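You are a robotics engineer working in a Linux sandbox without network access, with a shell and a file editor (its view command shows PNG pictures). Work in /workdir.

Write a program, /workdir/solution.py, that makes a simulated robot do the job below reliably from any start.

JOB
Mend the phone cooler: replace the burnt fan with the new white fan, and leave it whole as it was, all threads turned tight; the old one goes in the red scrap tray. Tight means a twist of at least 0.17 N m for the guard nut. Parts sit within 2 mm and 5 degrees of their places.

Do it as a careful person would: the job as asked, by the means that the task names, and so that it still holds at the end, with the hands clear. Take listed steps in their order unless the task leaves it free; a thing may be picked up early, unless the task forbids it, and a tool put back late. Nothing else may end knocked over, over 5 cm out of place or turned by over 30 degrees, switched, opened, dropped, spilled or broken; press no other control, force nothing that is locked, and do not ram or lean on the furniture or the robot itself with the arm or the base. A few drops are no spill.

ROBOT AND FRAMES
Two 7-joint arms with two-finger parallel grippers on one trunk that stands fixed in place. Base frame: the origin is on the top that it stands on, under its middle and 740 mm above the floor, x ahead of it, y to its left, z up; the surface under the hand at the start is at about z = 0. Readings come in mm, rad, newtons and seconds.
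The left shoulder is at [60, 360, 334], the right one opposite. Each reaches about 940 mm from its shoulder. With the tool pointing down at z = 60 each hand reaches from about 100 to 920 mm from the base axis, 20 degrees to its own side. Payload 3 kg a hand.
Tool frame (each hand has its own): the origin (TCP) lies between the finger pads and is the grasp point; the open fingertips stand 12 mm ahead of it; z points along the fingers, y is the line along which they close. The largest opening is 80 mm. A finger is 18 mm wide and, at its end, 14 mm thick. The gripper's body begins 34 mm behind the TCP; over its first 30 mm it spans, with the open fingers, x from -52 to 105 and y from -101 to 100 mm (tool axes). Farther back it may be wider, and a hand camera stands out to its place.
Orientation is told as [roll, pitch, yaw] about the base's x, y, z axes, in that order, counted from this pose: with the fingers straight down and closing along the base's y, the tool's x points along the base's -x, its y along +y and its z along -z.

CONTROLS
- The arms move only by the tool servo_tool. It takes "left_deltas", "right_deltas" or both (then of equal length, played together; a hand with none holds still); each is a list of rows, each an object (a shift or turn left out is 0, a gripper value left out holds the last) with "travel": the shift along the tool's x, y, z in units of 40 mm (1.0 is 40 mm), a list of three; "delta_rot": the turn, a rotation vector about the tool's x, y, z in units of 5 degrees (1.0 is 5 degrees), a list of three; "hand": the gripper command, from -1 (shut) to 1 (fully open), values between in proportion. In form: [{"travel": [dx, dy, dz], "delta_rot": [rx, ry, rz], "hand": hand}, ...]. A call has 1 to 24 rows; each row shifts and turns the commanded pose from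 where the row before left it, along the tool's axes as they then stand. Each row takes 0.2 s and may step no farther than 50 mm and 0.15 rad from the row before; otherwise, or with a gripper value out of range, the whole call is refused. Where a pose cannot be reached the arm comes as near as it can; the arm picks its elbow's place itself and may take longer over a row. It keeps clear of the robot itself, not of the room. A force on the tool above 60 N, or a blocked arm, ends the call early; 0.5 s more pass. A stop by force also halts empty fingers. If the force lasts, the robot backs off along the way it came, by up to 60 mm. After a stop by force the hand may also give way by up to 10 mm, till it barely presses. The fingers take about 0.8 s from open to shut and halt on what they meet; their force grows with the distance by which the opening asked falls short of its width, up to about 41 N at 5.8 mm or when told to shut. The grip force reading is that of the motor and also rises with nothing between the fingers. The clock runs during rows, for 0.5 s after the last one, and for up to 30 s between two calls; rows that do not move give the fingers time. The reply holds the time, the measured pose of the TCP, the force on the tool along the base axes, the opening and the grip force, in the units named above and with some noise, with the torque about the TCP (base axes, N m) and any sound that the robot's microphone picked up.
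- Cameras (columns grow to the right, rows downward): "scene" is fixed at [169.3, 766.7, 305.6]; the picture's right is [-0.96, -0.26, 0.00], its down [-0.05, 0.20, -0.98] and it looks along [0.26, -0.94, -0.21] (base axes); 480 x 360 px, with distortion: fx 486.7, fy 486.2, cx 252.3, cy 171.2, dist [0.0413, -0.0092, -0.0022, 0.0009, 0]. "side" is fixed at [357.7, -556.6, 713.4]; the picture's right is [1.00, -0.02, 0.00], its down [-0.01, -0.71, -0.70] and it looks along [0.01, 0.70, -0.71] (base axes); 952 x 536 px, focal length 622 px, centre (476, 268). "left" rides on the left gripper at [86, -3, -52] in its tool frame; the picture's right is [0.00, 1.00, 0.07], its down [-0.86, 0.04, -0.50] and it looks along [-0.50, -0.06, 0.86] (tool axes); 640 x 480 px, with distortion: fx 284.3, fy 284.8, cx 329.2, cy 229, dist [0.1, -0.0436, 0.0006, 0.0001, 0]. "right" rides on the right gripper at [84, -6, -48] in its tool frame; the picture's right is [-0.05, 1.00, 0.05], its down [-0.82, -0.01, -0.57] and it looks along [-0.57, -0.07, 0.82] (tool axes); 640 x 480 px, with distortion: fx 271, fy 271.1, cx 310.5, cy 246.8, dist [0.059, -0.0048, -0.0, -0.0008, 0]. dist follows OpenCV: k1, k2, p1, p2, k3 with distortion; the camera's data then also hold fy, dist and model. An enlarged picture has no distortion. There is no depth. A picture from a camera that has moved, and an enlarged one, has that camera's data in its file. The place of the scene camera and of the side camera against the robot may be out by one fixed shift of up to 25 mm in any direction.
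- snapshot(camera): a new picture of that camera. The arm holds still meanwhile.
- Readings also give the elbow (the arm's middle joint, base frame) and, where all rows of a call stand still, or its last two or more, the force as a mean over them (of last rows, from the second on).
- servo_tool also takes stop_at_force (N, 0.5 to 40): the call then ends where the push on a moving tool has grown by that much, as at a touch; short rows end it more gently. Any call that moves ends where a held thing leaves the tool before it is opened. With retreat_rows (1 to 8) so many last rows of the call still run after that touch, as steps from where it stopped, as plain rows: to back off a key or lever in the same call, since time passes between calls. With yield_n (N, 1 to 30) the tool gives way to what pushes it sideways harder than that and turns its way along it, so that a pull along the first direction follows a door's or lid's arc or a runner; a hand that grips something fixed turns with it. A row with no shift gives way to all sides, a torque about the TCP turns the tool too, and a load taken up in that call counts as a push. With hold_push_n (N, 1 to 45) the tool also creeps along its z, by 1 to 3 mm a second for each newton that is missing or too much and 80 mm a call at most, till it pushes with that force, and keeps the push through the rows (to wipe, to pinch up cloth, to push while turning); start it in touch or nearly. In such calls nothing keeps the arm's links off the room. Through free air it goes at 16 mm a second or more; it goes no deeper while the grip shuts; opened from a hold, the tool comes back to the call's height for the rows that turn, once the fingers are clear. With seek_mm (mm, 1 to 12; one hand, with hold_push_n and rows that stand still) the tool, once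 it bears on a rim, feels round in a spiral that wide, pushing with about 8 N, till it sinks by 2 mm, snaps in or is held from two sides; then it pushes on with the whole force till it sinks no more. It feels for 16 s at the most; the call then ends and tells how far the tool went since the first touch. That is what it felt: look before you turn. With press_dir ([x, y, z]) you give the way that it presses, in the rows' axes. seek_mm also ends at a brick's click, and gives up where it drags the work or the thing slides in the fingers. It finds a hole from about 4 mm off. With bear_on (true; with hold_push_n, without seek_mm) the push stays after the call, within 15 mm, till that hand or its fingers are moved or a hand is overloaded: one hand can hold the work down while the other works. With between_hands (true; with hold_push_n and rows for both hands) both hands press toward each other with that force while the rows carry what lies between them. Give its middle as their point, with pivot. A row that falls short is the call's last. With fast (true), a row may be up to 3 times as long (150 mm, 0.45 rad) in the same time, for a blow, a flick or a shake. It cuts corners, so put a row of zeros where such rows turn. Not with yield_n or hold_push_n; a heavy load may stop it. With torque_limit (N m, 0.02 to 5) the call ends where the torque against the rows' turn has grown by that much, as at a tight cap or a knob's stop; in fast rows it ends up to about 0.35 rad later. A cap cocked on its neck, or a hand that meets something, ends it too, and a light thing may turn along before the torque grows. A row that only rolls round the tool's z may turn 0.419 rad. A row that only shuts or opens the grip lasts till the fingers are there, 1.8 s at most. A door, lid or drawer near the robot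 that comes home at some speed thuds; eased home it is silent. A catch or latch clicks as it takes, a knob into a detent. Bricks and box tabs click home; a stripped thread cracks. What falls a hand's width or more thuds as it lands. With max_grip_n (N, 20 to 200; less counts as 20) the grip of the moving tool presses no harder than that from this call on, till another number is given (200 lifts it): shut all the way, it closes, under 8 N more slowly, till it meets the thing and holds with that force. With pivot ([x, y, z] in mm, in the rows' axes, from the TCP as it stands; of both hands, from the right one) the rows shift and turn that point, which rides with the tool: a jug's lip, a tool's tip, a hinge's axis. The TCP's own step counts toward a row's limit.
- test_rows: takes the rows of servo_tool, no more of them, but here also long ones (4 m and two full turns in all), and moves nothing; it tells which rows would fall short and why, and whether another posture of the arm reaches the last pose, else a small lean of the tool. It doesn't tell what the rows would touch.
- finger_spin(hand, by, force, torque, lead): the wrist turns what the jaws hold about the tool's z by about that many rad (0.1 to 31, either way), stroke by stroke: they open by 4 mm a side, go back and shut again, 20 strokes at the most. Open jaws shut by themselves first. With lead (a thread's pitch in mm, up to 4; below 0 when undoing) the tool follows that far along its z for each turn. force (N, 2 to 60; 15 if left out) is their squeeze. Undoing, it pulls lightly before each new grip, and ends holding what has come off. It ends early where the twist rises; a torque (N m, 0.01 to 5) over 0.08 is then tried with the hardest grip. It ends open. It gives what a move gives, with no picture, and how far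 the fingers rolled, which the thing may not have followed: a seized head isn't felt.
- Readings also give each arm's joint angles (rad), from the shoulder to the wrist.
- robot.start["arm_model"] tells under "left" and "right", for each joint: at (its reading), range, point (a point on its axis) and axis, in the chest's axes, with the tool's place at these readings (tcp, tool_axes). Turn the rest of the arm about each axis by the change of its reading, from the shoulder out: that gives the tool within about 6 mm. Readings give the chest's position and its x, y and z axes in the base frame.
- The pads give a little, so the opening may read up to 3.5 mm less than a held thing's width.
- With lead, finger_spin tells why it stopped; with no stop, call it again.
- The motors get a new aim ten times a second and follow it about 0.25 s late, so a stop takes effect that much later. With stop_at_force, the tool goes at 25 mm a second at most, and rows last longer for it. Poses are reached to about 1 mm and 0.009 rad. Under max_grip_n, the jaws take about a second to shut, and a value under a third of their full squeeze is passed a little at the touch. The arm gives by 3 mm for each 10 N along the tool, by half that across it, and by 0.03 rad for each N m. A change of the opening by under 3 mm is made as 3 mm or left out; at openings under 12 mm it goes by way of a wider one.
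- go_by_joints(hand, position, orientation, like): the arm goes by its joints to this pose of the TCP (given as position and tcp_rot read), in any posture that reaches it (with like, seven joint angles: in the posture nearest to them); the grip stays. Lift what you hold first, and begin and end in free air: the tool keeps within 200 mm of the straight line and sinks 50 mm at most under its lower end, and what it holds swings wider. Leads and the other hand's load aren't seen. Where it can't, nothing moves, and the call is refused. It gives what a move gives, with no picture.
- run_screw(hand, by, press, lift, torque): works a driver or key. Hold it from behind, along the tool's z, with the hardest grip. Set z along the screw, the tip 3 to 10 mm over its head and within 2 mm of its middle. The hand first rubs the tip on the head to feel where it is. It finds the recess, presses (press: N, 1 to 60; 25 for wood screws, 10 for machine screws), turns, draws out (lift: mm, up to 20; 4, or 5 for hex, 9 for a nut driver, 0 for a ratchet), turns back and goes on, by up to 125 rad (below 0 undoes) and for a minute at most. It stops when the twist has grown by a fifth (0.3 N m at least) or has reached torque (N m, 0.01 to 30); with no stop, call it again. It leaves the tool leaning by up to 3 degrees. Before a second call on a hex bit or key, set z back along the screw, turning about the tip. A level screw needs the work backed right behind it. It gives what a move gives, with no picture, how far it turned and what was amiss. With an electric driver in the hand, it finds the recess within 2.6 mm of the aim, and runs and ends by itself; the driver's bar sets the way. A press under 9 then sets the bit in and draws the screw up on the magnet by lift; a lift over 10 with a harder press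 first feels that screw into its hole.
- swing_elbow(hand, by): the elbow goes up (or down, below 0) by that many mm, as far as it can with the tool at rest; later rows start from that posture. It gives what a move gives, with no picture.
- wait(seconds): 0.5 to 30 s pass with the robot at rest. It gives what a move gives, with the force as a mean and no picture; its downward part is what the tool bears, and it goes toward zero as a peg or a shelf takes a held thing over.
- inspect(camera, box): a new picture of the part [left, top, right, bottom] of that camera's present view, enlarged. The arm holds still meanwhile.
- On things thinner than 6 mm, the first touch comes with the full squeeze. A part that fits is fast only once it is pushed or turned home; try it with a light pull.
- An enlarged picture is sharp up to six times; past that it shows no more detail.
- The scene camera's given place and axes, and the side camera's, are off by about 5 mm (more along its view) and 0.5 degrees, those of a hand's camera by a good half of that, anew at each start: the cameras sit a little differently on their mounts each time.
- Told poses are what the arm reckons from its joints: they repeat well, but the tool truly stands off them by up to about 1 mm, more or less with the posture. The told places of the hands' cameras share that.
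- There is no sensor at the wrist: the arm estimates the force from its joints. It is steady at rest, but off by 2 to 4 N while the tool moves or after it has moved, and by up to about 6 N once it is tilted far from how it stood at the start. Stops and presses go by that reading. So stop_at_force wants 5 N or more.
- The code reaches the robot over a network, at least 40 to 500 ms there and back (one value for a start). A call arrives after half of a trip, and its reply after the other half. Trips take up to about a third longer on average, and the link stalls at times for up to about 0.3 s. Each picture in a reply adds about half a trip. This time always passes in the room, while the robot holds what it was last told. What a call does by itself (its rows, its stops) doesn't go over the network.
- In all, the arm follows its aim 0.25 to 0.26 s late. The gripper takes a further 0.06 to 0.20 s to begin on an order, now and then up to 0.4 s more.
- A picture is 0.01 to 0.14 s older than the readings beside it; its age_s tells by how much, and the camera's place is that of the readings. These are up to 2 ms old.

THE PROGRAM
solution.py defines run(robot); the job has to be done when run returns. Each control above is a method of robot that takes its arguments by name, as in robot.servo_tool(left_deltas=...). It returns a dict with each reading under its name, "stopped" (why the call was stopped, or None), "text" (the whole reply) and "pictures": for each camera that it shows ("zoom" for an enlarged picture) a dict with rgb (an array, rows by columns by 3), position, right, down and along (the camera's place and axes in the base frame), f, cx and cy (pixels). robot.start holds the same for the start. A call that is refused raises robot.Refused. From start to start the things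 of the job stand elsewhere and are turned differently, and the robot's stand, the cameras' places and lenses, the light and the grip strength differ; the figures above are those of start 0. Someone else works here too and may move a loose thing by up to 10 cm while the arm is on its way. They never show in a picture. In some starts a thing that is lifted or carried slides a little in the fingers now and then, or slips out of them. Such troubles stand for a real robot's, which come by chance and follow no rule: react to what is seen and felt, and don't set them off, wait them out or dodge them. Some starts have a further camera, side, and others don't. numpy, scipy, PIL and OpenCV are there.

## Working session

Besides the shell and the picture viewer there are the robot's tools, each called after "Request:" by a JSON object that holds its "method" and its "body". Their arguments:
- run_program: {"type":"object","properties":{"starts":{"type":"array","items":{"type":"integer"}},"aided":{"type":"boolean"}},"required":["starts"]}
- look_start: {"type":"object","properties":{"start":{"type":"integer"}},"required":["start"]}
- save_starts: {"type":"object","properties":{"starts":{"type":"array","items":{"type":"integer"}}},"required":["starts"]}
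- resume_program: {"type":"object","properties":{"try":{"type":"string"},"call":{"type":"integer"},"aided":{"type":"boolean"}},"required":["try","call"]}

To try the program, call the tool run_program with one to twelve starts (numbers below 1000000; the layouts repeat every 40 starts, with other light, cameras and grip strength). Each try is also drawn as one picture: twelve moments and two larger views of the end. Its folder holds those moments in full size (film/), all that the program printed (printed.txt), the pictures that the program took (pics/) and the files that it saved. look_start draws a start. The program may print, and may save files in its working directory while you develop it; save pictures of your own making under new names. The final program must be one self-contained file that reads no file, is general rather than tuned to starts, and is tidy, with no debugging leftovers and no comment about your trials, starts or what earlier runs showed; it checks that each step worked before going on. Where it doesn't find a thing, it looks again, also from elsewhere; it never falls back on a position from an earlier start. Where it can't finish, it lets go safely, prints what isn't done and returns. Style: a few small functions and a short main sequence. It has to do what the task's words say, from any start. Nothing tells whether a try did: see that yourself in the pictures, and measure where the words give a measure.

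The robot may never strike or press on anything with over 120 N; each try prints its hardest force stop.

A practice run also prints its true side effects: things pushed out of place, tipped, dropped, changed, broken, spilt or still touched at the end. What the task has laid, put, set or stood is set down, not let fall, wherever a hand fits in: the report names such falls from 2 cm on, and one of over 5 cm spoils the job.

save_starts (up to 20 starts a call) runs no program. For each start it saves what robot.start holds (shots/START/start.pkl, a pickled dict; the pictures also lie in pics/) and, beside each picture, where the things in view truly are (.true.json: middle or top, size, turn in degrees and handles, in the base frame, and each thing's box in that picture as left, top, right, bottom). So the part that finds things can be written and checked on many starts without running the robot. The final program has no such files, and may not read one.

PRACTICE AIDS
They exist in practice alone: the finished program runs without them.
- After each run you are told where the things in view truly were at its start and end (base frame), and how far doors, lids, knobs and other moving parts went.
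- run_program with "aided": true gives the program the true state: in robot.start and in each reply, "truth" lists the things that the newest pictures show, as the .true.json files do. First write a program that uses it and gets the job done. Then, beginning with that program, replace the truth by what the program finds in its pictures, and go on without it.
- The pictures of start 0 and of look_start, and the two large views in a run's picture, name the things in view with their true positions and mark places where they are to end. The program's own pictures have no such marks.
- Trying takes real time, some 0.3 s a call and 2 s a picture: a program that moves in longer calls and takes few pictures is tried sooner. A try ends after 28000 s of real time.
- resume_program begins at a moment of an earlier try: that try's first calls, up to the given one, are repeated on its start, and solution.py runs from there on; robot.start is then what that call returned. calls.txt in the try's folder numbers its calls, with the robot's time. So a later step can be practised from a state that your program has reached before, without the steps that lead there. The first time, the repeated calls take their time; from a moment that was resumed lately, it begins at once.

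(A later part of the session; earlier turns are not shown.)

```bash
cd /workdir && sed -n 380,800p dev/main.py; cat dev/wrap.py; cat dev/res.py; cat dev/ed.py
```

```text
        merit = room.clip(max=part.width / 2 + 15) - 0.04 * abs(plan_distance(self.nest.pose) - 125)
        return at_height(FLOOR_PLAN.reshape(-1, 3)[merit.argmax()], self.mat + part.height)


class Job(Bench):
    """The handling of the parts. Each step checks its result and may be run again."""

    def grasp_point(self, part, pose):
        return pose[:3] + rotation(pose).apply((FINGERTIP - part.depth) * UP)

    def pick(self, part):
        """Take hold of the part; where the fingers are blocked, try across."""
        for yaw in (0, -np.pi / 2):
            pose = self.locate(part)
            if part is self.cover and pose[2] < self.mat + self.shroud.height:
                self.part_cover()
            self.arm.turn(yaw)
            self.arm.grip(part.width + 14)
            lean = pose[3:5] * (tilt(pose) > 3)
            point = self.grasp_point(part, pose)
            self.arm.move(point + rotation(pose).apply((part.depth + 8) * UP), lean, step=12)
            if not self.arm.move(point, lean, step=4, stop_at_force=8):
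                require(abs(self.arm.grip(0) - part.width + 1) < 3, f'missed the {part.name}')
                self.arm.load, self.arm.hold = part, (FINGERTIP - part.depth) * UP
                return
        raise Trouble(f'the fingers cannot get round the {part.name}')

    def part_cover(self):
        """From now on, handle shroud and guard one by one."""
        self.lids = [self.shroud, self.guard]
        self.guard.pose, self.cover.pose = self.cover.pose, None
        self.shroud.pose = self.guard.pose[:3] - self.guard.height * UP
        self.arm.load = self.arm.load and self.guard
        raise Trouble('the guard has come off the shroud')

    def carry(self, place):
        """Take the held part to above the place, clear of the post."""
        lowest = max(self.arm.hold[2] + self.arm.load.height, FINGERTIP)
        self.arm.travel(at_height(place, self.mat + self.nut.top + 2 + lowest))

    def peer_at(self, place):
        """Carry the held part past the place, so that the camera sees under it."""
        self.carry(place[:3] + rotation(self.arm.pose).apply([40, 0, 0]))

    def lower(self, goal):
        """Lower the held part till it bears; tell how far its top stays above the goal."""
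        arm = self.arm
        held = self.measure(arm.load, arm.place - arm.hold, wide=8, deep=8)
        if held is not None:
            arm.hold = arm.place - held[:3]
            if arm.load is self.cover and self.camera.view.match(self.hem, held[None], 2) < 0.3:
                self.part_cover()
        arm.go(at_height(goal + arm.hold, arm.aim[2]))
        arm.touch(goal + arm.hold - 6 * UP, step=2)
        return (arm.place - arm.hold - goal)[2]

    def release(self):
        part, self.arm.load = self.arm.load, None
        part.pose = np.r_[self.arm.place - self.arm.hold, 0, 0, 0]
        self.arm.grip(part.width + 12)
        self.arm.go(at_height(self.arm.aim, self.mat + HOVER), step=10)

    def set_aside(self):
        """Set the held part down on a free place of the mat."""
        for _ in range(4):
            spot = self.free_spot(self.arm.load)
            self.carry(spot)
            if self.lower(spot) < 4 or self.arm.place[2] < self.mat + FINGERTIP + 3:
                break
            self.bare &= plan_distance(spot) > 30
        self.release()

    def let_go(self):
        """Empty the hand safely and lift it."""
        if self.arm.load and self.arm.grip(0) > 10:
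            self.set_aside()
        self.arm.load = None
        self.arm.grip(self.arm.reply['left_opening'] + 12)
        self.arm.yaw = self.arm.pose[5]
        self.arm.move(at_height(self.arm.aim, max(self.arm.aim[2], self.mat + HOVER)), step=10)
        self.arm.turn(0)

    def sits(self, part, pose):
        return abs(pose[2] - self.mat - part.top) < 1.5 and tilt(pose) < 3

    def calibrate(self):
        """Get the cooler's size and the camera's true place from four views of the cover."""
        above = at_height(self.locate(self.cover), self.mat + HOVER)
        terms, eyes = [], []
        for aside, yaw in ((45, 0), (-45, 0), (0, -np.pi / 2), (0, -np.pi)):
            self.arm.go(above + [0, aside, 0])
            self.arm.turn(yaw)
            pose = self.measure(self.cover, self.cover.pose, wide=18)
            require(pose is not None, 'lost sight of the cooler')
            hand_axes = rotation(self.arm.pose).as_matrix()
            terms.append(np.c_[np.eye(3), -hand_axes[:, :2], self.camera.eye - pose[:3]])
            eyes.append(self.camera.eye)
        self.arm.turn(0)
        found, misfit = np.linalg.lstsq(np.vstack(terms), np.concatenate(eyes), rcond=None)[:2]
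        require(misfit[0] < 3, 'the views of the cooler disagree')
        self.cover.pose[:3] = found[:3]
        self.camera.shift[:2] += found[3:5]
        for part in self.parts:
            part.scale(found[5])

    def feel_height(self):
        """Touch the nut to correct the heights that the camera gives, and measure the nest."""
        self.nut.pose = self.cover.pose + [0, 0, self.nut.height, 0, 0, 0]
        top = self.locate(self.nut)[:3] + FINGERTIP * UP
        self.arm.grip(0)
        self.arm.touch(top + 9 * UP, step=4)
        require(self.arm.touch(top - 12 * UP, force=7, step=0.8), 'did not feel the nut')
        self.camera.shift[2] += self.arm.place[2] - top[2]
        self.mat = self.locate(self.nest)[2] - self.nest.top

    def find_foot(self):
        """The cover's pose with the yaw of the square foot under it."""
        pose = self.locate(self.cover).copy()
        pose[5] = (self.nest if self.foot.pose is None else self.foot).pose[5]
        outline = circles((0.75 * self.foot.width, -self.cover.height, ALL))
        view = self.camera.look(pose[:3] + np.array(outline)[:, :3])
        self.foot.pose = view.fit(self.foot, pose, [0, 0, 0, 0, 0, np.pi / 4])[0]
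        self.nut.pose = pose + [0, 0, self.nut.height, 0, 0, 0]
        return self.foot.pose

    def move_cooler(self, goal):
        """Carry the whole cooler by its nut, low over the mat, to a pose of its foot."""
        self.pick(self.nut)
        rise = self.nut.pose[2] - self.foot.pose[2]
        level = self.arm.place[2] + 14
        self.arm.load = None
        self.arm.go(at_height(self.arm.aim, level), step=4)
        self.arm.yaw += goal[5] - self.foot.pose[5]
        self.arm.go(at_height(goal, level), step=15)
        self.arm.load = self.nut
        self.lower(goal[:3] + rise * UP)
        self.release()
        self.cover.pose, self.foot.pose = goal.copy(), goal.copy()
        miss = self.find_foot() - goal
        require(norm(miss[:3]) < 3, 'the cooler does not stand where it should')

    def nest_cooler(self):
        seat = self.nest.pose + [0, 0, self.foot.top - self.nest.top, 0, 0, 0]
        miss = self.find_foot() - seat
        if self.home is None:
            self.home = self.foot.pose - [0, 0, self.mat, 0, 0, 0]
        if norm(miss[:3]) > 2.5 or tilt(miss) > 2.5:
            self.move_cooler(seat)
            self.feel_height()
            self.find_foot()
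        self.mat = self.cover.pose[2] - self.cover.top

    def return_cooler(self):
        away = self.find_foot() - self.home
        if norm(away[:2]) > 40 or abs(away[5]) > np.radians(25):
            self.move_cooler(self.home + [0, 0, self.mat, 0, 0, 0])

    def nut_gap(self):
        """How far the nut stands above its seat."""
        pose = self.measure(self.nut, self.nut.pose, wide=6, deep=6)
        require(pose is not None, 'lost sight of the nut')
        self.nut.pose = pose
        return pose[2] - self.mat - self.nut.top

    def grip_nut(self, yaw):
        """Take a fresh grip of the nut on the post."""
        self.arm.grip(self.nut.width + 12)
        self.arm.turn(yaw)
        height = self.grasp_point(self.nut, self.nut.pose)[2]
        require(not self.arm.touch(at_height(self.nest.pose, height), step=5), 'the nut is blocked')
        require(abs(self.arm.grip(0) - self.nut.width + 1) < 3, 'missed the nut')

    def nut_lifts_off(self):
        """Raise the held nut by stages; if the cooler comes along, set it down again."""
        start = self.arm.aim[:3]
        for lift in (3.5, 8):
            self.arm.go(start + lift * UP, step=2)
            cover = self.measure(self.cover, self.cover.pose, wide=6, deep=8)
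            if cover is None or cover[2] - self.cover.pose[2] > 0.3 * lift:
                self.arm.touch(start)
                return False
        return True

    def undo_nut(self):
        if self.locate(self.nut)[2] < self.mat + self.cover.top:
            return
        self.nest_cooler()
        self.nut_gap()
        for _ in range(30):
            self.grip_nut(-np.pi)
            self.arm.turn(0)
            if self.nut_gap() > 5 and self.nut_lifts_off():
                self.arm.load, self.arm.hold = self.nut, (FINGERTIP - self.nut.depth) * UP
                return self.set_aside()
        raise Trouble('the nut does not come off')

    def check_bare(self, part):
        """See that the part is now the top of the stack."""
        part.pose = at_height(self.nest.pose, self.mat + part.top)
        require(self.sits(part, self.locate(part)), f'the {part.name} does not sit right')

    def remove_cover(self):
        for lid in self.lids[::-1]:
            if norm((self.locate(lid) - self.nest.pose)[:2]) < 70:
                self.pick(lid)
                self.set_aside()
        self.check_bare(self.burnt)

    def scrap_fan(self):
        """Set the burnt fan down in the middle of the tray."""
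        floor = self.find_tray()
        self.pick(self.burnt)
        self.peer_at(floor)
        require(self.camera.look().warm_share(floor[None], 36)[0] > 0.9, 'the tray has moved')
        self.carry(floor)
        require(self.lower(floor + self.burnt.height * UP) < 12, 'something is in the tray')
        self.release()
        require(norm(self.locate(self.burnt)[:2] - floor[:2]) < 35, 'the fan is not in the tray')

    def mount(self, part, below):
        """Thread the part over the post, down onto the part below it."""
        if below.pose is None:
            self.check_bare(below)
        self.pick(part)
        self.peer_at(below.pose)
        below.pose = self.measure(below, below.pose, wide=8, deep=6)
        require(below.pose is not None, 'the cooler has moved')
        post = below.pose
        if norm((post - self.nest.pose)[:2]) < 3:
            post = (post + self.nest.pose) / 2
        self.carry(post)
        short = self.lower(at_height(post, self.mat + part.top))
        require(part is self.nut or short < self.nut.top - part.top,
                f'the {part.name} does not go over the post')
        self.release()

    def press_home(self, part):
        """Push on the part's rim with both fingertips, and see that it sits."""
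        top = self.locate(part)[:3] + FINGERTIP * UP
        self.arm.grip(part.width - 14)
        self.arm.go(top + 5 * UP, step=12)
        self.arm.touch(top - 12 * UP, force=22, step=1)
        require(self.sits(part, self.locate(part)), f'the {part.name} does not sit right')

    def fit_fan(self):
        self.mount(self.white, self.sink)
        self.press_home(self.white)

    def fit_cover(self):
        for lid, below in zip(self.lids, (self.white, self.shroud)):
            self.mount(lid, below)
            self.press_home(lid)
            require(lid is not self.shroud or norm((lid.pose - below.pose)[:2]) < 1.5,
                    'the shroud is off centre')
        self.cover.pose = self.lids[-1].pose

    def nut_on_post(self):
        lie = self.locate(self.nut) - self.nest.pose
        return norm(lie[:2]) < 3 and tilt(lie) < 4

    def fit_nut(self):
        if not self.nut_on_post():
            self.mount(self.nut, self.cover)
        require(self.nut_on_post(), 'the nut is not square on the post')

    def level_cover(self):
        """If the cover has been jolted askew, squeeze it upright from one side, then the other."""
        for yaw in (0, -np.pi / 2, 0):
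            if self.sits(self.cover, self.locate(self.cover)):
                return
            self.arm.turn(yaw)
            self.arm.grip(self.cover.width + 14)
            self.arm.touch(self.grasp_point(self.cover, self.cover.pose), step=4)
            self.arm.grip(0)
            self.arm.grip(self.cover.width + 14)
        raise Trouble('the cover does not sit right')

    def screw_down(self):
        """Give the held nut up to half a turn and let go; return the angle and the last twist.

        Each move leaves an offset in the torque reading, so the twist is its drop on letting go.
        """
        self.arm.turn(-2.9, step=0.18, torque_limit=FIRM_TWIST)
        self.arm.turn(self.arm.aim[5] - 0.2, step=0.11)
        angle, loaded = -self.arm.yaw, self.arm.torque
        self.arm.grip(self.nut.width + 12)
        twist = loaded - self.arm.torque
        self.arm.turn(0)
        return angle, twist

    def tighten_nut(self):
        """Screw the nut down till it twice bears a firm twist, or the fingers only slip on it."""
        self.level_cover()
        gap, twists, turned_near_seat = self.nut_gap(), [0], 0
        for _ in range(40):
            self.grip_nut(0)
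            if gap > 5.5:
                self.arm.touch(self.arm.aim[:3] - 6 * UP)
            angle, twist = self.screw_down()
            gap = self.nut_gap()
            twists.append(twist)
            turned_near_seat += angle * (gap < 1.2)
            if min(twists[-2:]) > FIRM_TWIST:
                return require(gap < 1.2, 'the nut jams above its seat')
            if turned_near_seat > 5 * np.pi and sorted(twists[-5:])[-2] > TIGHT_TWIST:
                return
        raise Trouble('the nut does not get tight')

    def make_room(self):
        """Raise both hands and put the idle one to the side."""
        idle_arm = Arm(self.arm.robot, 'right', self.arm.reply)
        for arm in (idle_arm, self.arm):
            arm.travel(np.array([380, arm.place[1], 380]))
        idle_arm.travel(np.array([380, -520, 380]))

    def withdraw(self):
        self.let_go()
        self.arm.go(at_height(self.arm.aim, 220))


def attempt(job, step):
    """Try a step up to five times; tell whether it worked."""
    for failures in range(5):
        try:
            if failures:
                job.let_go()
            step()
            return True
        except (Trouble, job.arm.robot.Refused) as trouble:
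            print(f'Trouble: {trouble}')
    return False


def run(robot):
    job = Job(robot)
    steps = [('make room', job.make_room),
             ('find the cooler', job.calibrate),
             ('find the nest', job.feel_height),
             ('stand it in its nest', job.nest_cooler),
             ('take off the nut', job.undo_nut),
             ('take off the cover', job.remove_cover),
             ('scrap the burnt fan', job.scrap_fan),
             ('fit the white fan', job.fit_fan),
             ('refit the cover', job.fit_cover),
             ('put the nut on', job.fit_nut),
             ('tighten the nut', job.tighten_nut),
             ('put the cooler back', job.return_cooler)]
    while steps and attempt(job, steps[0][1]):
        steps.pop(0)
    attempt(job, job.withdraw)
    print('Not done: ' + ', '.join(name for name, _ in steps) if steps else 'The cooler is mended.')


# ---- practice logging only ----
import pickle, time
_LOG=[]; _S={'T':{}, 'arm':None}; _out=open('log.txt','w')
np.set_printoptions(precision=1,suppress=True,linewidth=200)
def _say(*a): print(*a,file=_out,flush=True)
def _truth(r):
    t=r.get('truth')
    if t:
        if isinstance(t,dict): t=t.get('things',t)
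        _S['T'].update({x['name']:x for x in t if 'centre' in x and 'size' in x})
_NAME={'cover':'fan guard','nut':'guard nut','x':''}
_vi=View.__init__
def _init(self,picture,shift):
    _vi(self,picture,shift); self._pic={k:v for k,v in picture.items() if k!='rgb'}; self._shift=shift; self._n=len(_LOG)
    _LOG.append(dict(pic=self._pic,jpg=cv2.imencode('.png',np.uint8(picture['rgb']))[1],shift=shift,fits=[],T=dict(_S['T']),hand=_S['arm'].pose if _S['arm'] else None))
View.__init__=_init
_vf=View.fit
def _fit(self,part,guess,spread):
    pose,sc=_vf(self,part,guess,spread); t=_S['T'].get(_NAME.get(part.name,part.name))
    err='' if not t else f"err {pose[:3]-[*t['centre'][:2],t['foot_top_z'][1]]} tt{t['tilt']}"
    _say(f"  [{self._n}] {part.name} {pose[:3]} {np.degrees(pose[3:])} sc {sc:.2f} rel {pose[:3]-_S['arm'].place}",err)
    _LOG[self._n]['fits'].append(dict(name=part.name,guess=guess,spread=spread,pose=pose,score=sc,edges=part.edges,width=part.width))
    return pose,sc
View.fit=_fit
_as=Arm.send
def _send(self,rows,aim,**k):
    s=_as(self,rows,aim,**k); r=self.reply; _truth(r); _S['n']=_S.get('n',0)+1
    if self.side=='left': _S['arm']=self
    extra=[l for l in r['text'].split('\n') if not l.startswith(('left','right','chest','t:','stopped','head'))]
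    if s or extra or ('hand' in rows[0] and rows[0]['hand']==-1) or norm((self.pose-aim)[:3])>2.5:
        _say(f"    t{r['t']} {self.place} yaw {np.degrees(self.pose[5]):.0f} off {(self.pose-aim)[:3]} F{r[self.side+'_ft_force']} Tz {r[self.side+'_ft_torque'][2]} op {r[self.side+'_opening']}",k or '',(r['stopped'] or '')[11:].replace('(left hand): ','').replace('the force on the tool changed by as much as was asked','FORCE').split('; the commanded')[0][:150],extra or '')
    return s
Arm.send=_send
_gr=Arm.grip
def _grip(self,o):
    t=self.torque; was=self.reply['left_opening']; r=_gr(self,o)
    if 20<was<28 and o>30 and self.yaw<-.1: _say(f'    TWIST {t-self.torque:.2f} yaw {np.degrees(self.yaw):.0f} true', _S['T'].get('guard nut',{}).get('yaw'))
    return r
Arm.grip=_grip
_at=attempt
def attempt(job,step):
    _say('STEP',step.__name__,'t',job.arm.reply['t']); ok=_at(job,step)
    _say('  ->',ok,'mat',round(job.mat,1),'u',round(job.cover.width/58,3),'shift',job.camera.shift,{n.split()[-1]+n[0]:(t['centre'],t['yaw'],t['tilt']) for n,t in _S['T'].items() if n in('cooler foot','heat sink','fan shroud','fan guard')} or '')
    return ok
_rq=Trouble.__init__
def _tr(self,*a): _say('  TROUBLE',*a); _rq(self,*a)
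Trouble.__init__=_tr
_run=run
def run(robot):
    try: _run(robot)
    except Exception as e:
        import traceback; _say(traceback.format_exc()); print('CRASH',repr(e))
    finally: pickle.dump(_LOG,open('data.pkl','wb'))
import sys
# usage: res.py RUN bodyfile : builds a resume experiment with the calibration of that run
import re,numpy as np
L=open(f'/workdir/runs/{sys.argv[1]}/log.txt').read()
m=re.findall(r'-> True mat (\S+) u (\S+) shift \[(.*?)\]',L)[3]; n=re.findall(r'\] nest \[(.*?)\] \[(.*?)\]',L)[-1]
body=sys.stdin.read()
s=open('/workdir/dev/main.py').read()+f'''

def run(robot):
    job=Job(robot); a=job.arm; a.yaw=round(a.pose[5]/(np.pi/2))*np.pi/2; job.mat={m[0]}; job.camera.shift=np.array({list(map(float,m[2].split()))})
    for p in job.parts: p.scale({m[1]})
    job.nest.pose=np.r_[{list(map(float,n[0].split()))},np.radians({list(map(float,n[1].split()))})]
    a.send([{{}}],a.aim)
    def home(p): p.pose=np.r_[at_height(job.nest.pose,job.mat+p.top),0,0,0]
    def T(*names):
        _truth(robot.snapshot(camera='side' if 'side' in robot.start['pictures'] else 'scene')); _truth(robot.snapshot(camera='left'))
        _say('   TRUE',{{n:(_S['T'][n]['centre'],_S['T'][n]['yaw'],_S['T'][n]['tilt']) for n in names}})
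'''+''.join('    '+l+'\n' for l in body.split('\n'))+open('/workdir/dev/wrap.py').read()
s=s.replace("arm.robot.start['pictures'][arm.side]","arm.robot.snapshot(camera=arm.side)['pictures'][arm.side]")
open('/workdir/solution.py','w').write(s)
def edit(pairs,f='/workdir/dev/main.py'):
    s=open(f).read()
    for a,b in pairs:
        assert s.count(a)==1,(s.count(a),a)
        s=s.replace(a,b)
    open(f,'w').write(s)
    open('/workdir/solution.py','w').write(open('/workdir/dev/main.py').read()+open('/workdir/dev/wrap.py').read())
```

```bash
cd /workdir && cat dev/main.py dev/wrap.py > solution.py && python -c "import ast;ast.parse(open('solution.py').read())" && cat dev/sumr.py && cat lg
```

```text
import sys,glob,re
for r in sorted(glob.glob(f'/workdir/runs/{sys.argv[1]}*'),key=lambda r:int(r.split('start')[1])):
    L=open(r+'/log.txt').read().split('\n'); step=''; out=[]
    for l in L:
        if l.startswith('STEP'): step=l.split()[1]
        if 'TROUBLE' in l: out.append(f'{step}: {l.strip()[8:110]}')
        if re.search(r'sound|thud|click|crack',l): out.append(f'{step}: '+l[l.rfind("['"):][:80])
    print(r.split('/')[-1],open(r+'/printed.txt').read().strip().split('\n')[-1][:60],out)
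    print('    twists',' '.join(f'{l.split()[1]}@{l.split()[3][1:]}' for l in L if 'TWIST' in l)[-150:])
#!/bin/bash
# lg run from-pattern nlines
sed -n "/$2/,\$p" runs/$1/log.txt | sed 's/{.stop_at_force.: \([0-9]*\)}/F\1/; s/ F\[[^]]*\] Tz [^ ]*//; s/  */ /g; s/\.0,/,/g' | cut -c1-${4:-150} | head -$3
```

Request:
{"method": "run_program", "body": {"starts": [27,28,29,30,31,32,33,34,37,38,39], "aided": true}}

```text
start 27: the program ran to its end; ended at 752 s after 512 calls; force stops 0; side effects: none; picture: runs/037_start27/film.png
truly, at the start (base frame, mm): white fan middle [304.0, -194.0, 12.0], turned -140.0 degrees; fan shroud middle [326.0, -16.0, 24.0], turned -94.0 degrees; fan guard middle [326.0, -16.0, 39.0], turned -94.0 degrees; guard nut middle [326.0, -16.0, 49.0], turned -94.0 degrees; burnt fan middle [326.0, -16.0, 28.0], turned -94.0 degrees; red scrap tray top [359.0, 205.0, 11.0], turned 79.0 degrees; phone cooler leaflet middle [520.0, -80.0, 128.0], turned -95.0 degrees; parts bin middle [532.0, -459.0, 58.0], turned -108.0 degrees; red scrap tray middle [359.0, 205.0, 22.0], turned 79.0 degrees
truly, at the end (base frame, mm): heat sink middle [326.0, -16.0, 20.0], turned -97.0 degrees; white fan middle [326.0, -16.0, 28.0], turned -137.0 degrees; fan shroud middle [326.0, -16.0, 24.0], turned -99.0 degrees; fan guard middle [326.0, -16.0, 39.0], turned -100.0 degrees; guard nut middle [326.0, -16.0, 49.0], turned -121.0 degrees; burnt fan middle [363.0, 206.0, 16.0], turned -104.0 degrees; red scrap tray top [360.0, 205.0, 11.0], turned 79.0 degrees; cooler foot middle [326.0, -16.0, 29.0], turned -96.0 degrees; repair pallet middle [297.0, -14.0, 4.0], turned -94.0 degrees; phone cooler leaflet middle [520.0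, -80.0, 128.0], turned -95.0 degrees; red scrap tray middle [360.0, 205.0, 22.0], turned 79.0 degrees; parts bin middle [532.0, -459.0, 58.0], turned -108.0 degrees; parts bin middle [538.0, -646.0, 58.0], turned -108.0 degrees
Trouble: missed the white fan
The cooler is mended.

start 28: the program ran to its end; ended at 599 s after 506 calls; force stops 0; side effects: none; picture: runs/037_start28/film.png
truly, at the start (base frame, mm): heat sink middle [357.0, -64.0, 19.0], turned -97.0 degrees; white fan middle [353.0, -260.0, 10.0], turned 84.0 degrees; fan shroud middle [357.0, -64.0, 22.0], turned -97.0 degrees; fan guard middle [357.0, -64.0, 37.0], turned -97.0 degrees; guard nut middle [357.0, -64.0, 48.0], turned 63.0 degrees; burnt fan middle [357.0, -64.0, 26.0], turned -97.0 degrees; red scrap tray top [403.0, 148.0, 9.0], turned 74.0 degrees; phone cooler leaflet middle [559.0, -105.0, 127.0], turned -100.0 degrees; parts bin middle [569.0, -526.0, 60.0], turned -93.0 degrees; cooler foot middle [357.0, -64.0, 27.0], turned -97.0 degrees; repair pallet middle [328.0, -61.0, 2.0], turned -97.0 degrees; red scrap tray middle [403.0, 148.0, 19.0], turned 74.0 degrees
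truly, at the end (base frame, mm): heat sink middle [357.0, -65.0, 19.0], turned -99.0 degrees; white fan middle [357.0, -65.0, 26.0], turned 81.0 degrees; fan shroud middle [356.0, -65.0, 22.0], turned -100.0 degrees; fan guard middle [357.0, -65.0, 37.0], turned -101.0 degrees; guard nut middle [356.0, -65.0, 46.0], turned -105.0 degrees; burnt fan middle [403.0, 146.0, 14.0], turned -97.0 degrees; red scrap tray top [403.0, 147.0, 9.0], turned 74.0 degrees; cooler foot middle [356.0, -65.0, 27.0], turned -99.0 degrees; repair pallet middle [328.0, -61.0, 2.0], turned -97.0 degrees; phone cooler leaflet middle [559.0, -105.0, 127.0], turned -100.0 degrees; red scrap tray middle [403.0, 147.0, 19.0], turned 74.0 degrees; parts bin middle [569.0, -526.0, 60.0], turned -93.0 degrees; parts bin middle [523.0, -717.0, 60.0], turned -82.0 degrees
The cooler is mended.

start 29: the program ran to its end; ended at 722 s after 595 calls; force stops 0; side effects: none; picture: runs/037_start29/film.png
truly, at the start (base frame, mm): heat sink middle [335.0, 92.0, 26.0], turned -94.0 degrees; white fan middle [314.0, -125.0, 17.0], turned 157.0 degrees; fan shroud middle [335.0, 92.0, 30.0], turned -94.0 degrees; fan guard middle [335.0, 92.0, 46.0], turned -94.0 degrees; guard nut middle [335.0, 92.0, 59.0], turned 161.0 degrees; burnt fan middle [335.0, 92.0, 34.0], turned -94.0 degrees; red scrap tray top [363.0, 301.0, 16.0], turned 83.0 degrees; phone cooler leaflet middle [593.0, 134.0, 132.0], turned -94.0 degrees; red scrap tray middle [363.0, 301.0, 25.0], turned 83.0 degrees; cooler foot middle [335.0, 92.0, 36.0], turned -94.0 degrees; repair pallet middle [304.0, 94.0, 8.0], turned -94.0 degrees; parts bin middle [564.0, -377.0, 61.0], turned -94.0 degrees
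truly, at the end (base frame, mm): heat sink middle [334.0, 91.0, 26.0], turned -95.0 degrees; white fan middle [335.0, 91.0, 34.0], turned 156.0 degrees; fan shroud middle [335.0, 91.0, 30.0], turned -98.0 degrees; fan guard middle [335.0, 92.0, 46.0], turned -100.0 degrees; guard nut middle [335.0, 92.0, 56.0], turned -61.0 degrees; burnt fan middle [365.0, 299.0, 21.0], turned -102.0 degrees; red scrap tray top [363.0, 301.0, 16.0], turned 83.0 degrees; cooler foot middle [335.0, 92.0, 36.0], turned -96.0 degrees; repair pallet middle [304.0, 94.0, 8.0], turned -94.0 degrees; phone cooler leaflet middle [593.0, 134.0, 132.0], turned -94.0 degrees; red scrap tray middle [363.0, 301.0, 25.0], turned 83.0 degrees; parts bin middle [552.0, -546.0, 61.0], turned -94.0 degrees; parts bin middle [564.0, -377.0, 61.0], turned -94.0 degrees
The cooler is mended.

start 30: the program ran to its end; ended at 628 s after 520 calls; force stops 0; side effects: none; picture: runs/037_start30/film.png
truly, at the start (base frame, mm): heat sink middle [345.0, 11.0, 26.0], turned -97.0 degrees; white fan middle [322.0, -210.0, 17.0], turned -83.0 degrees; fan shroud middle [345.0, 11.0, 30.0], turned -97.0 degrees; fan guard middle [345.0, 11.0, 46.0], turned -97.0 degrees; guard nut middle [345.0, 11.0, 56.0], turned -97.0 degrees; burnt fan middle [345.0, 11.0, 34.0], turned -97.0 degrees; red scrap tray top [392.0, 214.0, 16.0], turned 90.0 degrees; phone cooler leaflet middle [597.0, 94.0, 132.0], turned -89.0 degrees; red scrap tray middle [392.0, 214.0, 25.0], turned 90.0 degrees; parts bin middle [543.0, -438.0, 59.0], turned -103.0 degrees; cooler foot middle [345.0, 11.0, 35.0], turned -97.0 degrees; repair pallet middle [314.0, 14.0, 8.0], turned -97.0 degrees
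truly, at the end (base frame, mm): heat sink middle [346.0, 11.0, 26.0], turned -99.0 degrees; white fan middle [346.0, 11.0, 34.0], turned -86.0 degrees; fan shroud middle [345.0, 11.0, 30.0], turned -100.0 degrees; fan guard middle [346.0, 10.0, 46.0], turned -101.0 degrees; guard nut middle [345.0, 10.0, 56.0], turned 142.0 degrees; burnt fan middle [391.0, 215.0, 20.0], turned -96.0 degrees; red scrap tray top [392.0, 214.0, 16.0], turned 90.0 degrees; cooler foot middle [345.0, 10.0, 35.0], turned -99.0 degrees; repair pallet middle [314.0, 14.0, 8.0], turned -97.0 degrees; red scrap tray middle [392.0, 214.0, 25.0], turned 90.0 degrees; phone cooler leaflet middle [597.0, 94.0, 132.0], turned -89.0 degrees; parts bin middle [543.0, -438.0, 59.0], turned -103.0 degrees; parts bin middle [525.0, -659.0, 59.0], turned -101.0 degrees
The cooler is mended.

start 31: the program ran to its end; ended at 735 s after 506 calls; force stops 0; side effects: none; picture: runs/037_start31/film.png
truly, at the start (base frame, mm): white fan middle [268.0, -195.0, 14.0], turned -97.0 degrees; fan shroud middle [268.0, -16.0, 27.0], turned -92.0 degrees; fan guard middle [268.0, -16.0, 42.0], turned -92.0 degrees; guard nut middle [268.0, -16.0, 53.0], turned -97.0 degrees; burnt fan middle [268.0, -16.0, 31.0], turned -92.0 degrees; red scrap tray top [305.0, 202.0, 13.0], turned 89.0 degrees; phone cooler leaflet middle [505.0, -21.0, 130.0], turned -84.0 degrees; parts bin middle [513.0, -476.0, 63.0], turned -92.0 degrees; red scrap tray middle [305.0, 202.0, 23.0], turned 89.0 degrees; cooler foot middle [268.0, -16.0, 32.0], turned -92.0 degrees; parts bin middle [481.0, -646.0, 63.0], turned -95.0 degrees; repair pallet middle [237.0, -15.0, 6.0], turned -92.0 degrees
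truly, at the end (base frame, mm): heat sink middle [268.0, -15.0, 23.0], turned -94.0 degrees; white fan middle [267.0, -15.0, 31.0], turned -100.0 degrees; fan shroud middle [268.0, -15.0, 27.0], turned -106.0 degrees; fan guard middle [268.0, -15.0, 42.0], turned -108.0 degrees; guard nut middle [267.0, -16.0, 52.0], turned -103.0 degrees; burnt fan middle [306.0, 201.0, 18.0], turned -91.0 degrees; red scrap tray top [305.0, 202.0, 13.0], turned 89.0 degrees; cooler foot middle [267.0, -16.0, 32.0], turned -94.0 degrees; repair pallet middle [237.0, -15.0, 6.0], turned -92.0 degrees; phone cooler leaflet middle [505.0, -21.0, 130.0], turned -84.0 degrees; red scrap tray middle [305.0, 202.0, 23.0], turned 89.0 degrees; parts bin middle [513.0, -476.0, 63.0], turned -92.0 degrees; parts bin middle [481.0, -646.0, 63.0], turned -95.0 degrees
The cooler is mended.

start 32: the program ran to its end; ended at 747 s after 581 calls; force stops 0; side effects: none; picture: runs/037_start32/film.png
truly, at the start (base frame, mm): heat sink middle [366.0, 35.0, 16.0], turned -96.0 degrees; white fan middle [364.0, -159.0, 8.0], turned 150.0 degrees; fan shroud middle [366.0, 35.0, 20.0], turned -96.0 degrees; fan guard middle [366.0, 35.0, 35.0], turned -96.0 degrees; guard nut middle [366.0, 35.0, 44.0], turned -96.0 degrees; burnt fan middle [366.0, 35.0, 24.0], turned -96.0 degrees; red scrap tray top [379.0, 245.0, 8.0], turned 100.0 degrees; phone cooler leaflet middle [596.0, 5.0, 125.0], turned -86.0 degrees; parts bin middle [584.0, -439.0, 59.0], turned -96.0 degrees; red scrap tray middle [379.0, 245.0, 18.0], turned 100.0 degrees; cooler foot middle [366.0, 35.0, 25.0], turned -96.0 degrees; repair pallet middle [338.0, 38.0, 0.0], turned -96.0 degrees
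truly, at the end (base frame, mm): heat sink middle [366.0, 35.0, 16.0], turned -96.0 degrees; white fan middle [366.0, 35.0, 24.0], turned 148.0 degrees; fan shroud middle [366.0, 35.0, 20.0], turned -99.0 degrees; fan guard middle [366.0, 35.0, 35.0], turned -101.0 degrees; guard nut middle [366.0, 35.0, 44.0], turned -177.0 degrees; burnt fan middle [377.0, 249.0, 12.0], turned -94.0 degrees; red scrap tray top [379.0, 246.0, 8.0], turned 100.0 degrees; cooler foot middle [366.0, 35.0, 25.0], turned -98.0 degrees; repair pallet middle [338.0, 38.0, 0.0], turned -96.0 degrees; phone cooler leaflet middle [596.0, 5.0, 125.0], turned -86.0 degrees; red scrap tray middle [379.0, 246.0, 18.0], turned 100.0 degrees; parts bin middle [553.0, -617.0, 59.0], turned -93.0 degrees; parts bin middle [584.0, -439.0, 59.0], turned -96.0 degrees
The cooler is mended.

start 33: the program ran to its end; ended at 655 s after 489 calls; force stops 0; side effects: none; picture: runs/037_start33/film.png
truly, at the start (base frame, mm): heat sink middle [362.0, 4.0, 17.0], turned -85.0 degrees; white fan middle [389.0, -202.0, 9.0], turned 12.0 degrees; fan shroud middle [362.0, 4.0, 21.0], turned -85.0 degrees; fan guard middle [362.0, 4.0, 36.0], turned -85.0 degrees; guard nut middle [362.0, 4.0, 47.0], turned 83.0 degrees; burnt fan middle [362.0, 4.0, 25.0], turned -85.0 degrees; red scrap tray top [348.0, 217.0, 8.0], turned -107.0 degrees; phone cooler leaflet middle [603.0, 78.0, 125.0], turned -86.0 degrees; parts bin middle [618.0, -402.0, 58.0], turned -98.0 degrees; red scrap tray middle [348.0, 217.0, 17.0], turned -107.0 degrees; cooler foot middle [362.0, 4.0, 26.0], turned -85.0 degrees; repair pallet middle [333.0, 1.0, 1.0], turned -85.0 degrees
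truly, at the end (base frame, mm): heat sink middle [363.0, 4.0, 17.0], turned -87.0 degrees; white fan middle [362.0, 4.0, 25.0], turned 9.0 degrees; fan shroud middle [362.0, 4.0, 21.0], turned -88.0 degrees; fan guard middle [362.0, 3.0, 36.0], turned -89.0 degrees; guard nut middle [362.0, 4.0, 46.0], turned 179.0 degrees; burnt fan middle [348.0, 218.0, 12.0], turned -83.0 degrees; red scrap tray top [348.0, 217.0, 8.0], turned -107.0 degrees; cooler foot middle [362.0, 4.0, 26.0], turned -87.0 degrees; repair pallet middle [333.0, 1.0, 1.0], turned -85.0 degrees; phone cooler leaflet middle [603.0, 78.0, 125.0], turned -86.0 degrees; red scrap tray middle [348.0, 217.0, 17.0], turned -107.0 degrees; parts bin middle [618.0, -402.0, 58.0], turned -98.0 degrees
The cooler is mended.

start 34: the program ran to its end; ended at 564 s after 492 calls; force stops 0; side effects: none; picture: runs/037_start34/film.png
truly, at the start (base frame, mm): heat sink middle [344.0, 88.0, 23.0], turned -92.0 degrees; white fan middle [349.0, -115.0, 15.0], turned 91.0 degrees; fan shroud middle [344.0, 88.0, 27.0], turned -92.0 degrees; fan guard middle [344.0, 88.0, 42.0], turned -92.0 degrees; guard nut middle [344.0, 88.0, 52.0], turned -132.0 degrees; burnt fan middle [344.0, 88.0, 31.0], turned -92.0 degrees; red scrap tray top [372.0, 264.0, 14.0], turned 0.0 degrees; phone cooler leaflet middle [579.0, 62.0, 132.0], turned -96.0 degrees; cooler foot middle [344.0, 88.0, 32.0], turned -92.0 degrees; repair pallet middle [316.0, 89.0, 7.0], turned -92.0 degrees; red scrap tray middle [372.0, 264.0, 24.0], turned 0.0 degrees; parts bin middle [598.0, -369.0, 62.0], turned -92.0 degrees
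truly, at the end (base frame, mm): heat sink middle [344.0, 88.0, 23.0], turned -93.0 degrees; white fan middle [344.0, 88.0, 31.0], turned 86.0 degrees; fan shroud middle [345.0, 88.0, 27.0], turned -95.0 degrees; fan guard middle [344.0, 88.0, 42.0], turned -95.0 degrees; guard nut middle [344.0, 88.0, 51.0], turned -179.0 degrees; burnt fan middle [371.0, 263.0, 19.0], turned -90.0 degrees; red scrap tray top [372.0, 264.0, 14.0], turned 0.0 degrees; cooler foot middle [344.0, 88.0, 32.0], turned -94.0 degrees; repair pallet middle [316.0, 89.0, 7.0], turned -92.0 degrees; phone cooler leaflet middle [579.0, 62.0, 132.0], turned -96.0 degrees; red scrap tray middle [372.0, 264.0, 24.0], turned 0.0 degrees; parts bin middle [594.0, -539.0, 62.0], turned -92.0 degrees; parts bin middle [598.0, -369.0, 62.0], turned -92.0 degrees
The cooler is mended.

start 37: the program ran to its end; ended at 639 s after 499 calls; force stops 0; side effects: none; picture: runs/037_start37/film.png
truly, at the start (base frame, mm): white fan middle [303.0, -165.0, 7.0], turned 153.0 degrees; fan shroud middle [296.0, 12.0, 19.0], turned -91.0 degrees; fan guard middle [296.0, 12.0, 33.0], turned -91.0 degrees; guard nut middle [296.0, 12.0, 44.0], turned 53.0 degrees; burnt fan middle [296.0, 12.0, 23.0], turned -91.0 degrees; red scrap tray top [324.0, 218.0, 7.0], turned 86.0 degrees; parts bin middle [523.0, -407.0, 59.0], turned -71.0 degrees; phone cooler leaflet middle [541.0, 66.0, 124.0], turned -83.0 degrees; cooler foot middle [296.0, 12.0, 24.0], turned -91.0 degrees; red scrap tray middle [324.0, 218.0, 18.0], turned 86.0 degrees
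truly, at the end (base frame, mm): heat sink middle [296.0, 12.0, 15.0], turned -93.0 degrees; white fan middle [296.0, 12.0, 23.0], turned 149.0 degrees; fan shroud middle [297.0, 12.0, 19.0], turned -94.0 degrees; fan guard middle [297.0, 12.0, 33.0], turned -95.0 degrees; guard nut middle [296.0, 12.0, 42.0], turned -90.0 degrees; burnt fan middle [327.0, 220.0, 11.0], turned -90.0 degrees; red scrap tray top [325.0, 218.0, 7.0], turned 86.0 degrees; cooler foot middle [296.0, 12.0, 24.0], turned -93.0 degrees; repair pallet middle [268.0, 12.0, -1.0], turned -91.0 degrees; phone cooler leaflet middle [541.0, 66.0, 124.0], turned -83.0 degrees; red scrap tray middle [325.0, 218.0, 18.0], turned 86.0 degrees; parts bin middle [523.0, -407.0, 59.0], turned -71.0 degrees; parts bin middle [554.0, -612.0, 59.0], turned -91.0 degrees
The cooler is mended.

start 38: the program ran to its end; ended at 573 s after 477 calls; force stops 0; side effects: none; picture: runs/037_start38/film.png
truly, at the start (base frame, mm): heat sink middle [321.0, 42.0, 26.0], turned -85.0 degrees; white fan middle [332.0, -201.0, 17.0], turned 129.0 degrees; fan shroud middle [321.0, 42.0, 30.0], turned -85.0 degrees; fan guard middle [321.0, 42.0, 46.0], turned -85.0 degrees; guard nut middle [321.0, 42.0, 58.0], turned 68.0 degrees; burnt fan middle [321.0, 42.0, 34.0], turned -85.0 degrees; red scrap tray top [316.0, 240.0, 16.0], turned -7.0 degrees; phone cooler leaflet middle [525.0, 144.0, 132.0], turned -83.0 degrees; parts bin middle [605.0, -346.0, 62.0], turned -71.0 degrees; red scrap tray middle [316.0, 240.0, 26.0], turned -7.0 degrees; cooler foot middle [321.0, 42.0, 35.0], turned -85.0 degrees; repair pallet middle [291.0, 38.0, 8.0], turned -85.0 degrees
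truly, at the end (base frame, mm): heat sink middle [322.0, 41.0, 26.0], turned -86.0 degrees; white fan middle [322.0, 41.0, 34.0], turned 133.0 degrees; fan shroud middle [322.0, 41.0, 30.0], turned -83.0 degrees; fan guard middle [322.0, 42.0, 46.0], turned -81.0 degrees; guard nut middle [322.0, 41.0, 56.0], turned -104.0 degrees; burnt fan middle [318.0, 237.0, 21.0], turned -84.0 degrees; red scrap tray top [316.0, 240.0, 16.0], turned -7.0 degrees; cooler foot middle [322.0, 41.0, 35.0], turned -86.0 degrees; repair pallet middle [291.0, 38.0, 8.0], turned -85.0 degrees; phone cooler leaflet middle [525.0, 144.0, 132.0], turned -83.0 degrees; red scrap tray middle [316.0, 240.0, 26.0], turned -7.0 degrees; parts bin middle [644.0, -551.0, 62.0], turned -85.0 degrees; parts bin middle [605.0, -346.0, 62.0], turned -71.0 degrees
Trouble: the white fan does not go over the post
The cooler is mended.

start 39: the program ran to its end; ended at 778 s after 627 calls; force stops 0; side effects: none; picture: runs/037_start39/film.png
truly, at the start (base frame, mm): white fan middle [322.0, -165.0, 16.0], turned -64.0 degrees; fan shroud middle [331.0, 40.0, 28.0], turned -94.0 degrees; fan guard middle [331.0, 40.0, 43.0], turned -94.0 degrees; guard nut middle [331.0, 40.0, 55.0], turned -175.0 degrees; burnt fan middle [331.0, 40.0, 32.0], turned -94.0 degrees; red scrap tray top [363.0, 242.0, 15.0], turned 90.0 degrees; phone cooler leaflet middle [557.0, 12.0, 132.0], turned -99.0 degrees; parts bin middle [555.0, -378.0, 63.0], turned -76.0 degrees; red scrap tray middle [363.0, 242.0, 25.0], turned 90.0 degrees; cooler foot middle [331.0, 40.0, 33.0], turned -94.0 degrees; repair pallet middle [302.0, 42.0, 8.0], turned -94.0 degrees
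truly, at the end (base frame, mm): heat sink middle [331.0, 40.0, 24.0], turned -98.0 degrees; white fan middle [331.0, 40.0, 32.0], turned -74.0 degrees; fan shroud middle [331.0, 40.0, 28.0], turned -102.0 degrees; fan guard middle [331.0, 39.0, 43.0], turned -104.0 degrees; guard nut middle [331.0, 40.0, 53.0], turned -32.0 degrees; burnt fan middle [363.0, 244.0, 20.0], turned -93.0 degrees; red scrap tray top [363.0, 242.0, 15.0], turned 90.0 degrees; cooler foot middle [331.0, 40.0, 33.0], turned -96.0 degrees; repair pallet middle [302.0, 42.0, 8.0], turned -94.0 degrees; phone cooler leaflet middle [557.0, 12.0, 132.0], turned -99.0 degrees; red scrap tray middle [363.0, 242.0, 25.0], turned 90.0 degrees; parts bin middle [556.0, -596.0, 63.0], turned -94.0 degrees; parts bin middle [555.0, -378.0, 63.0], turned -76.0 degrees
Trouble: the guard has come off the shroud
The cooler is mended.
```

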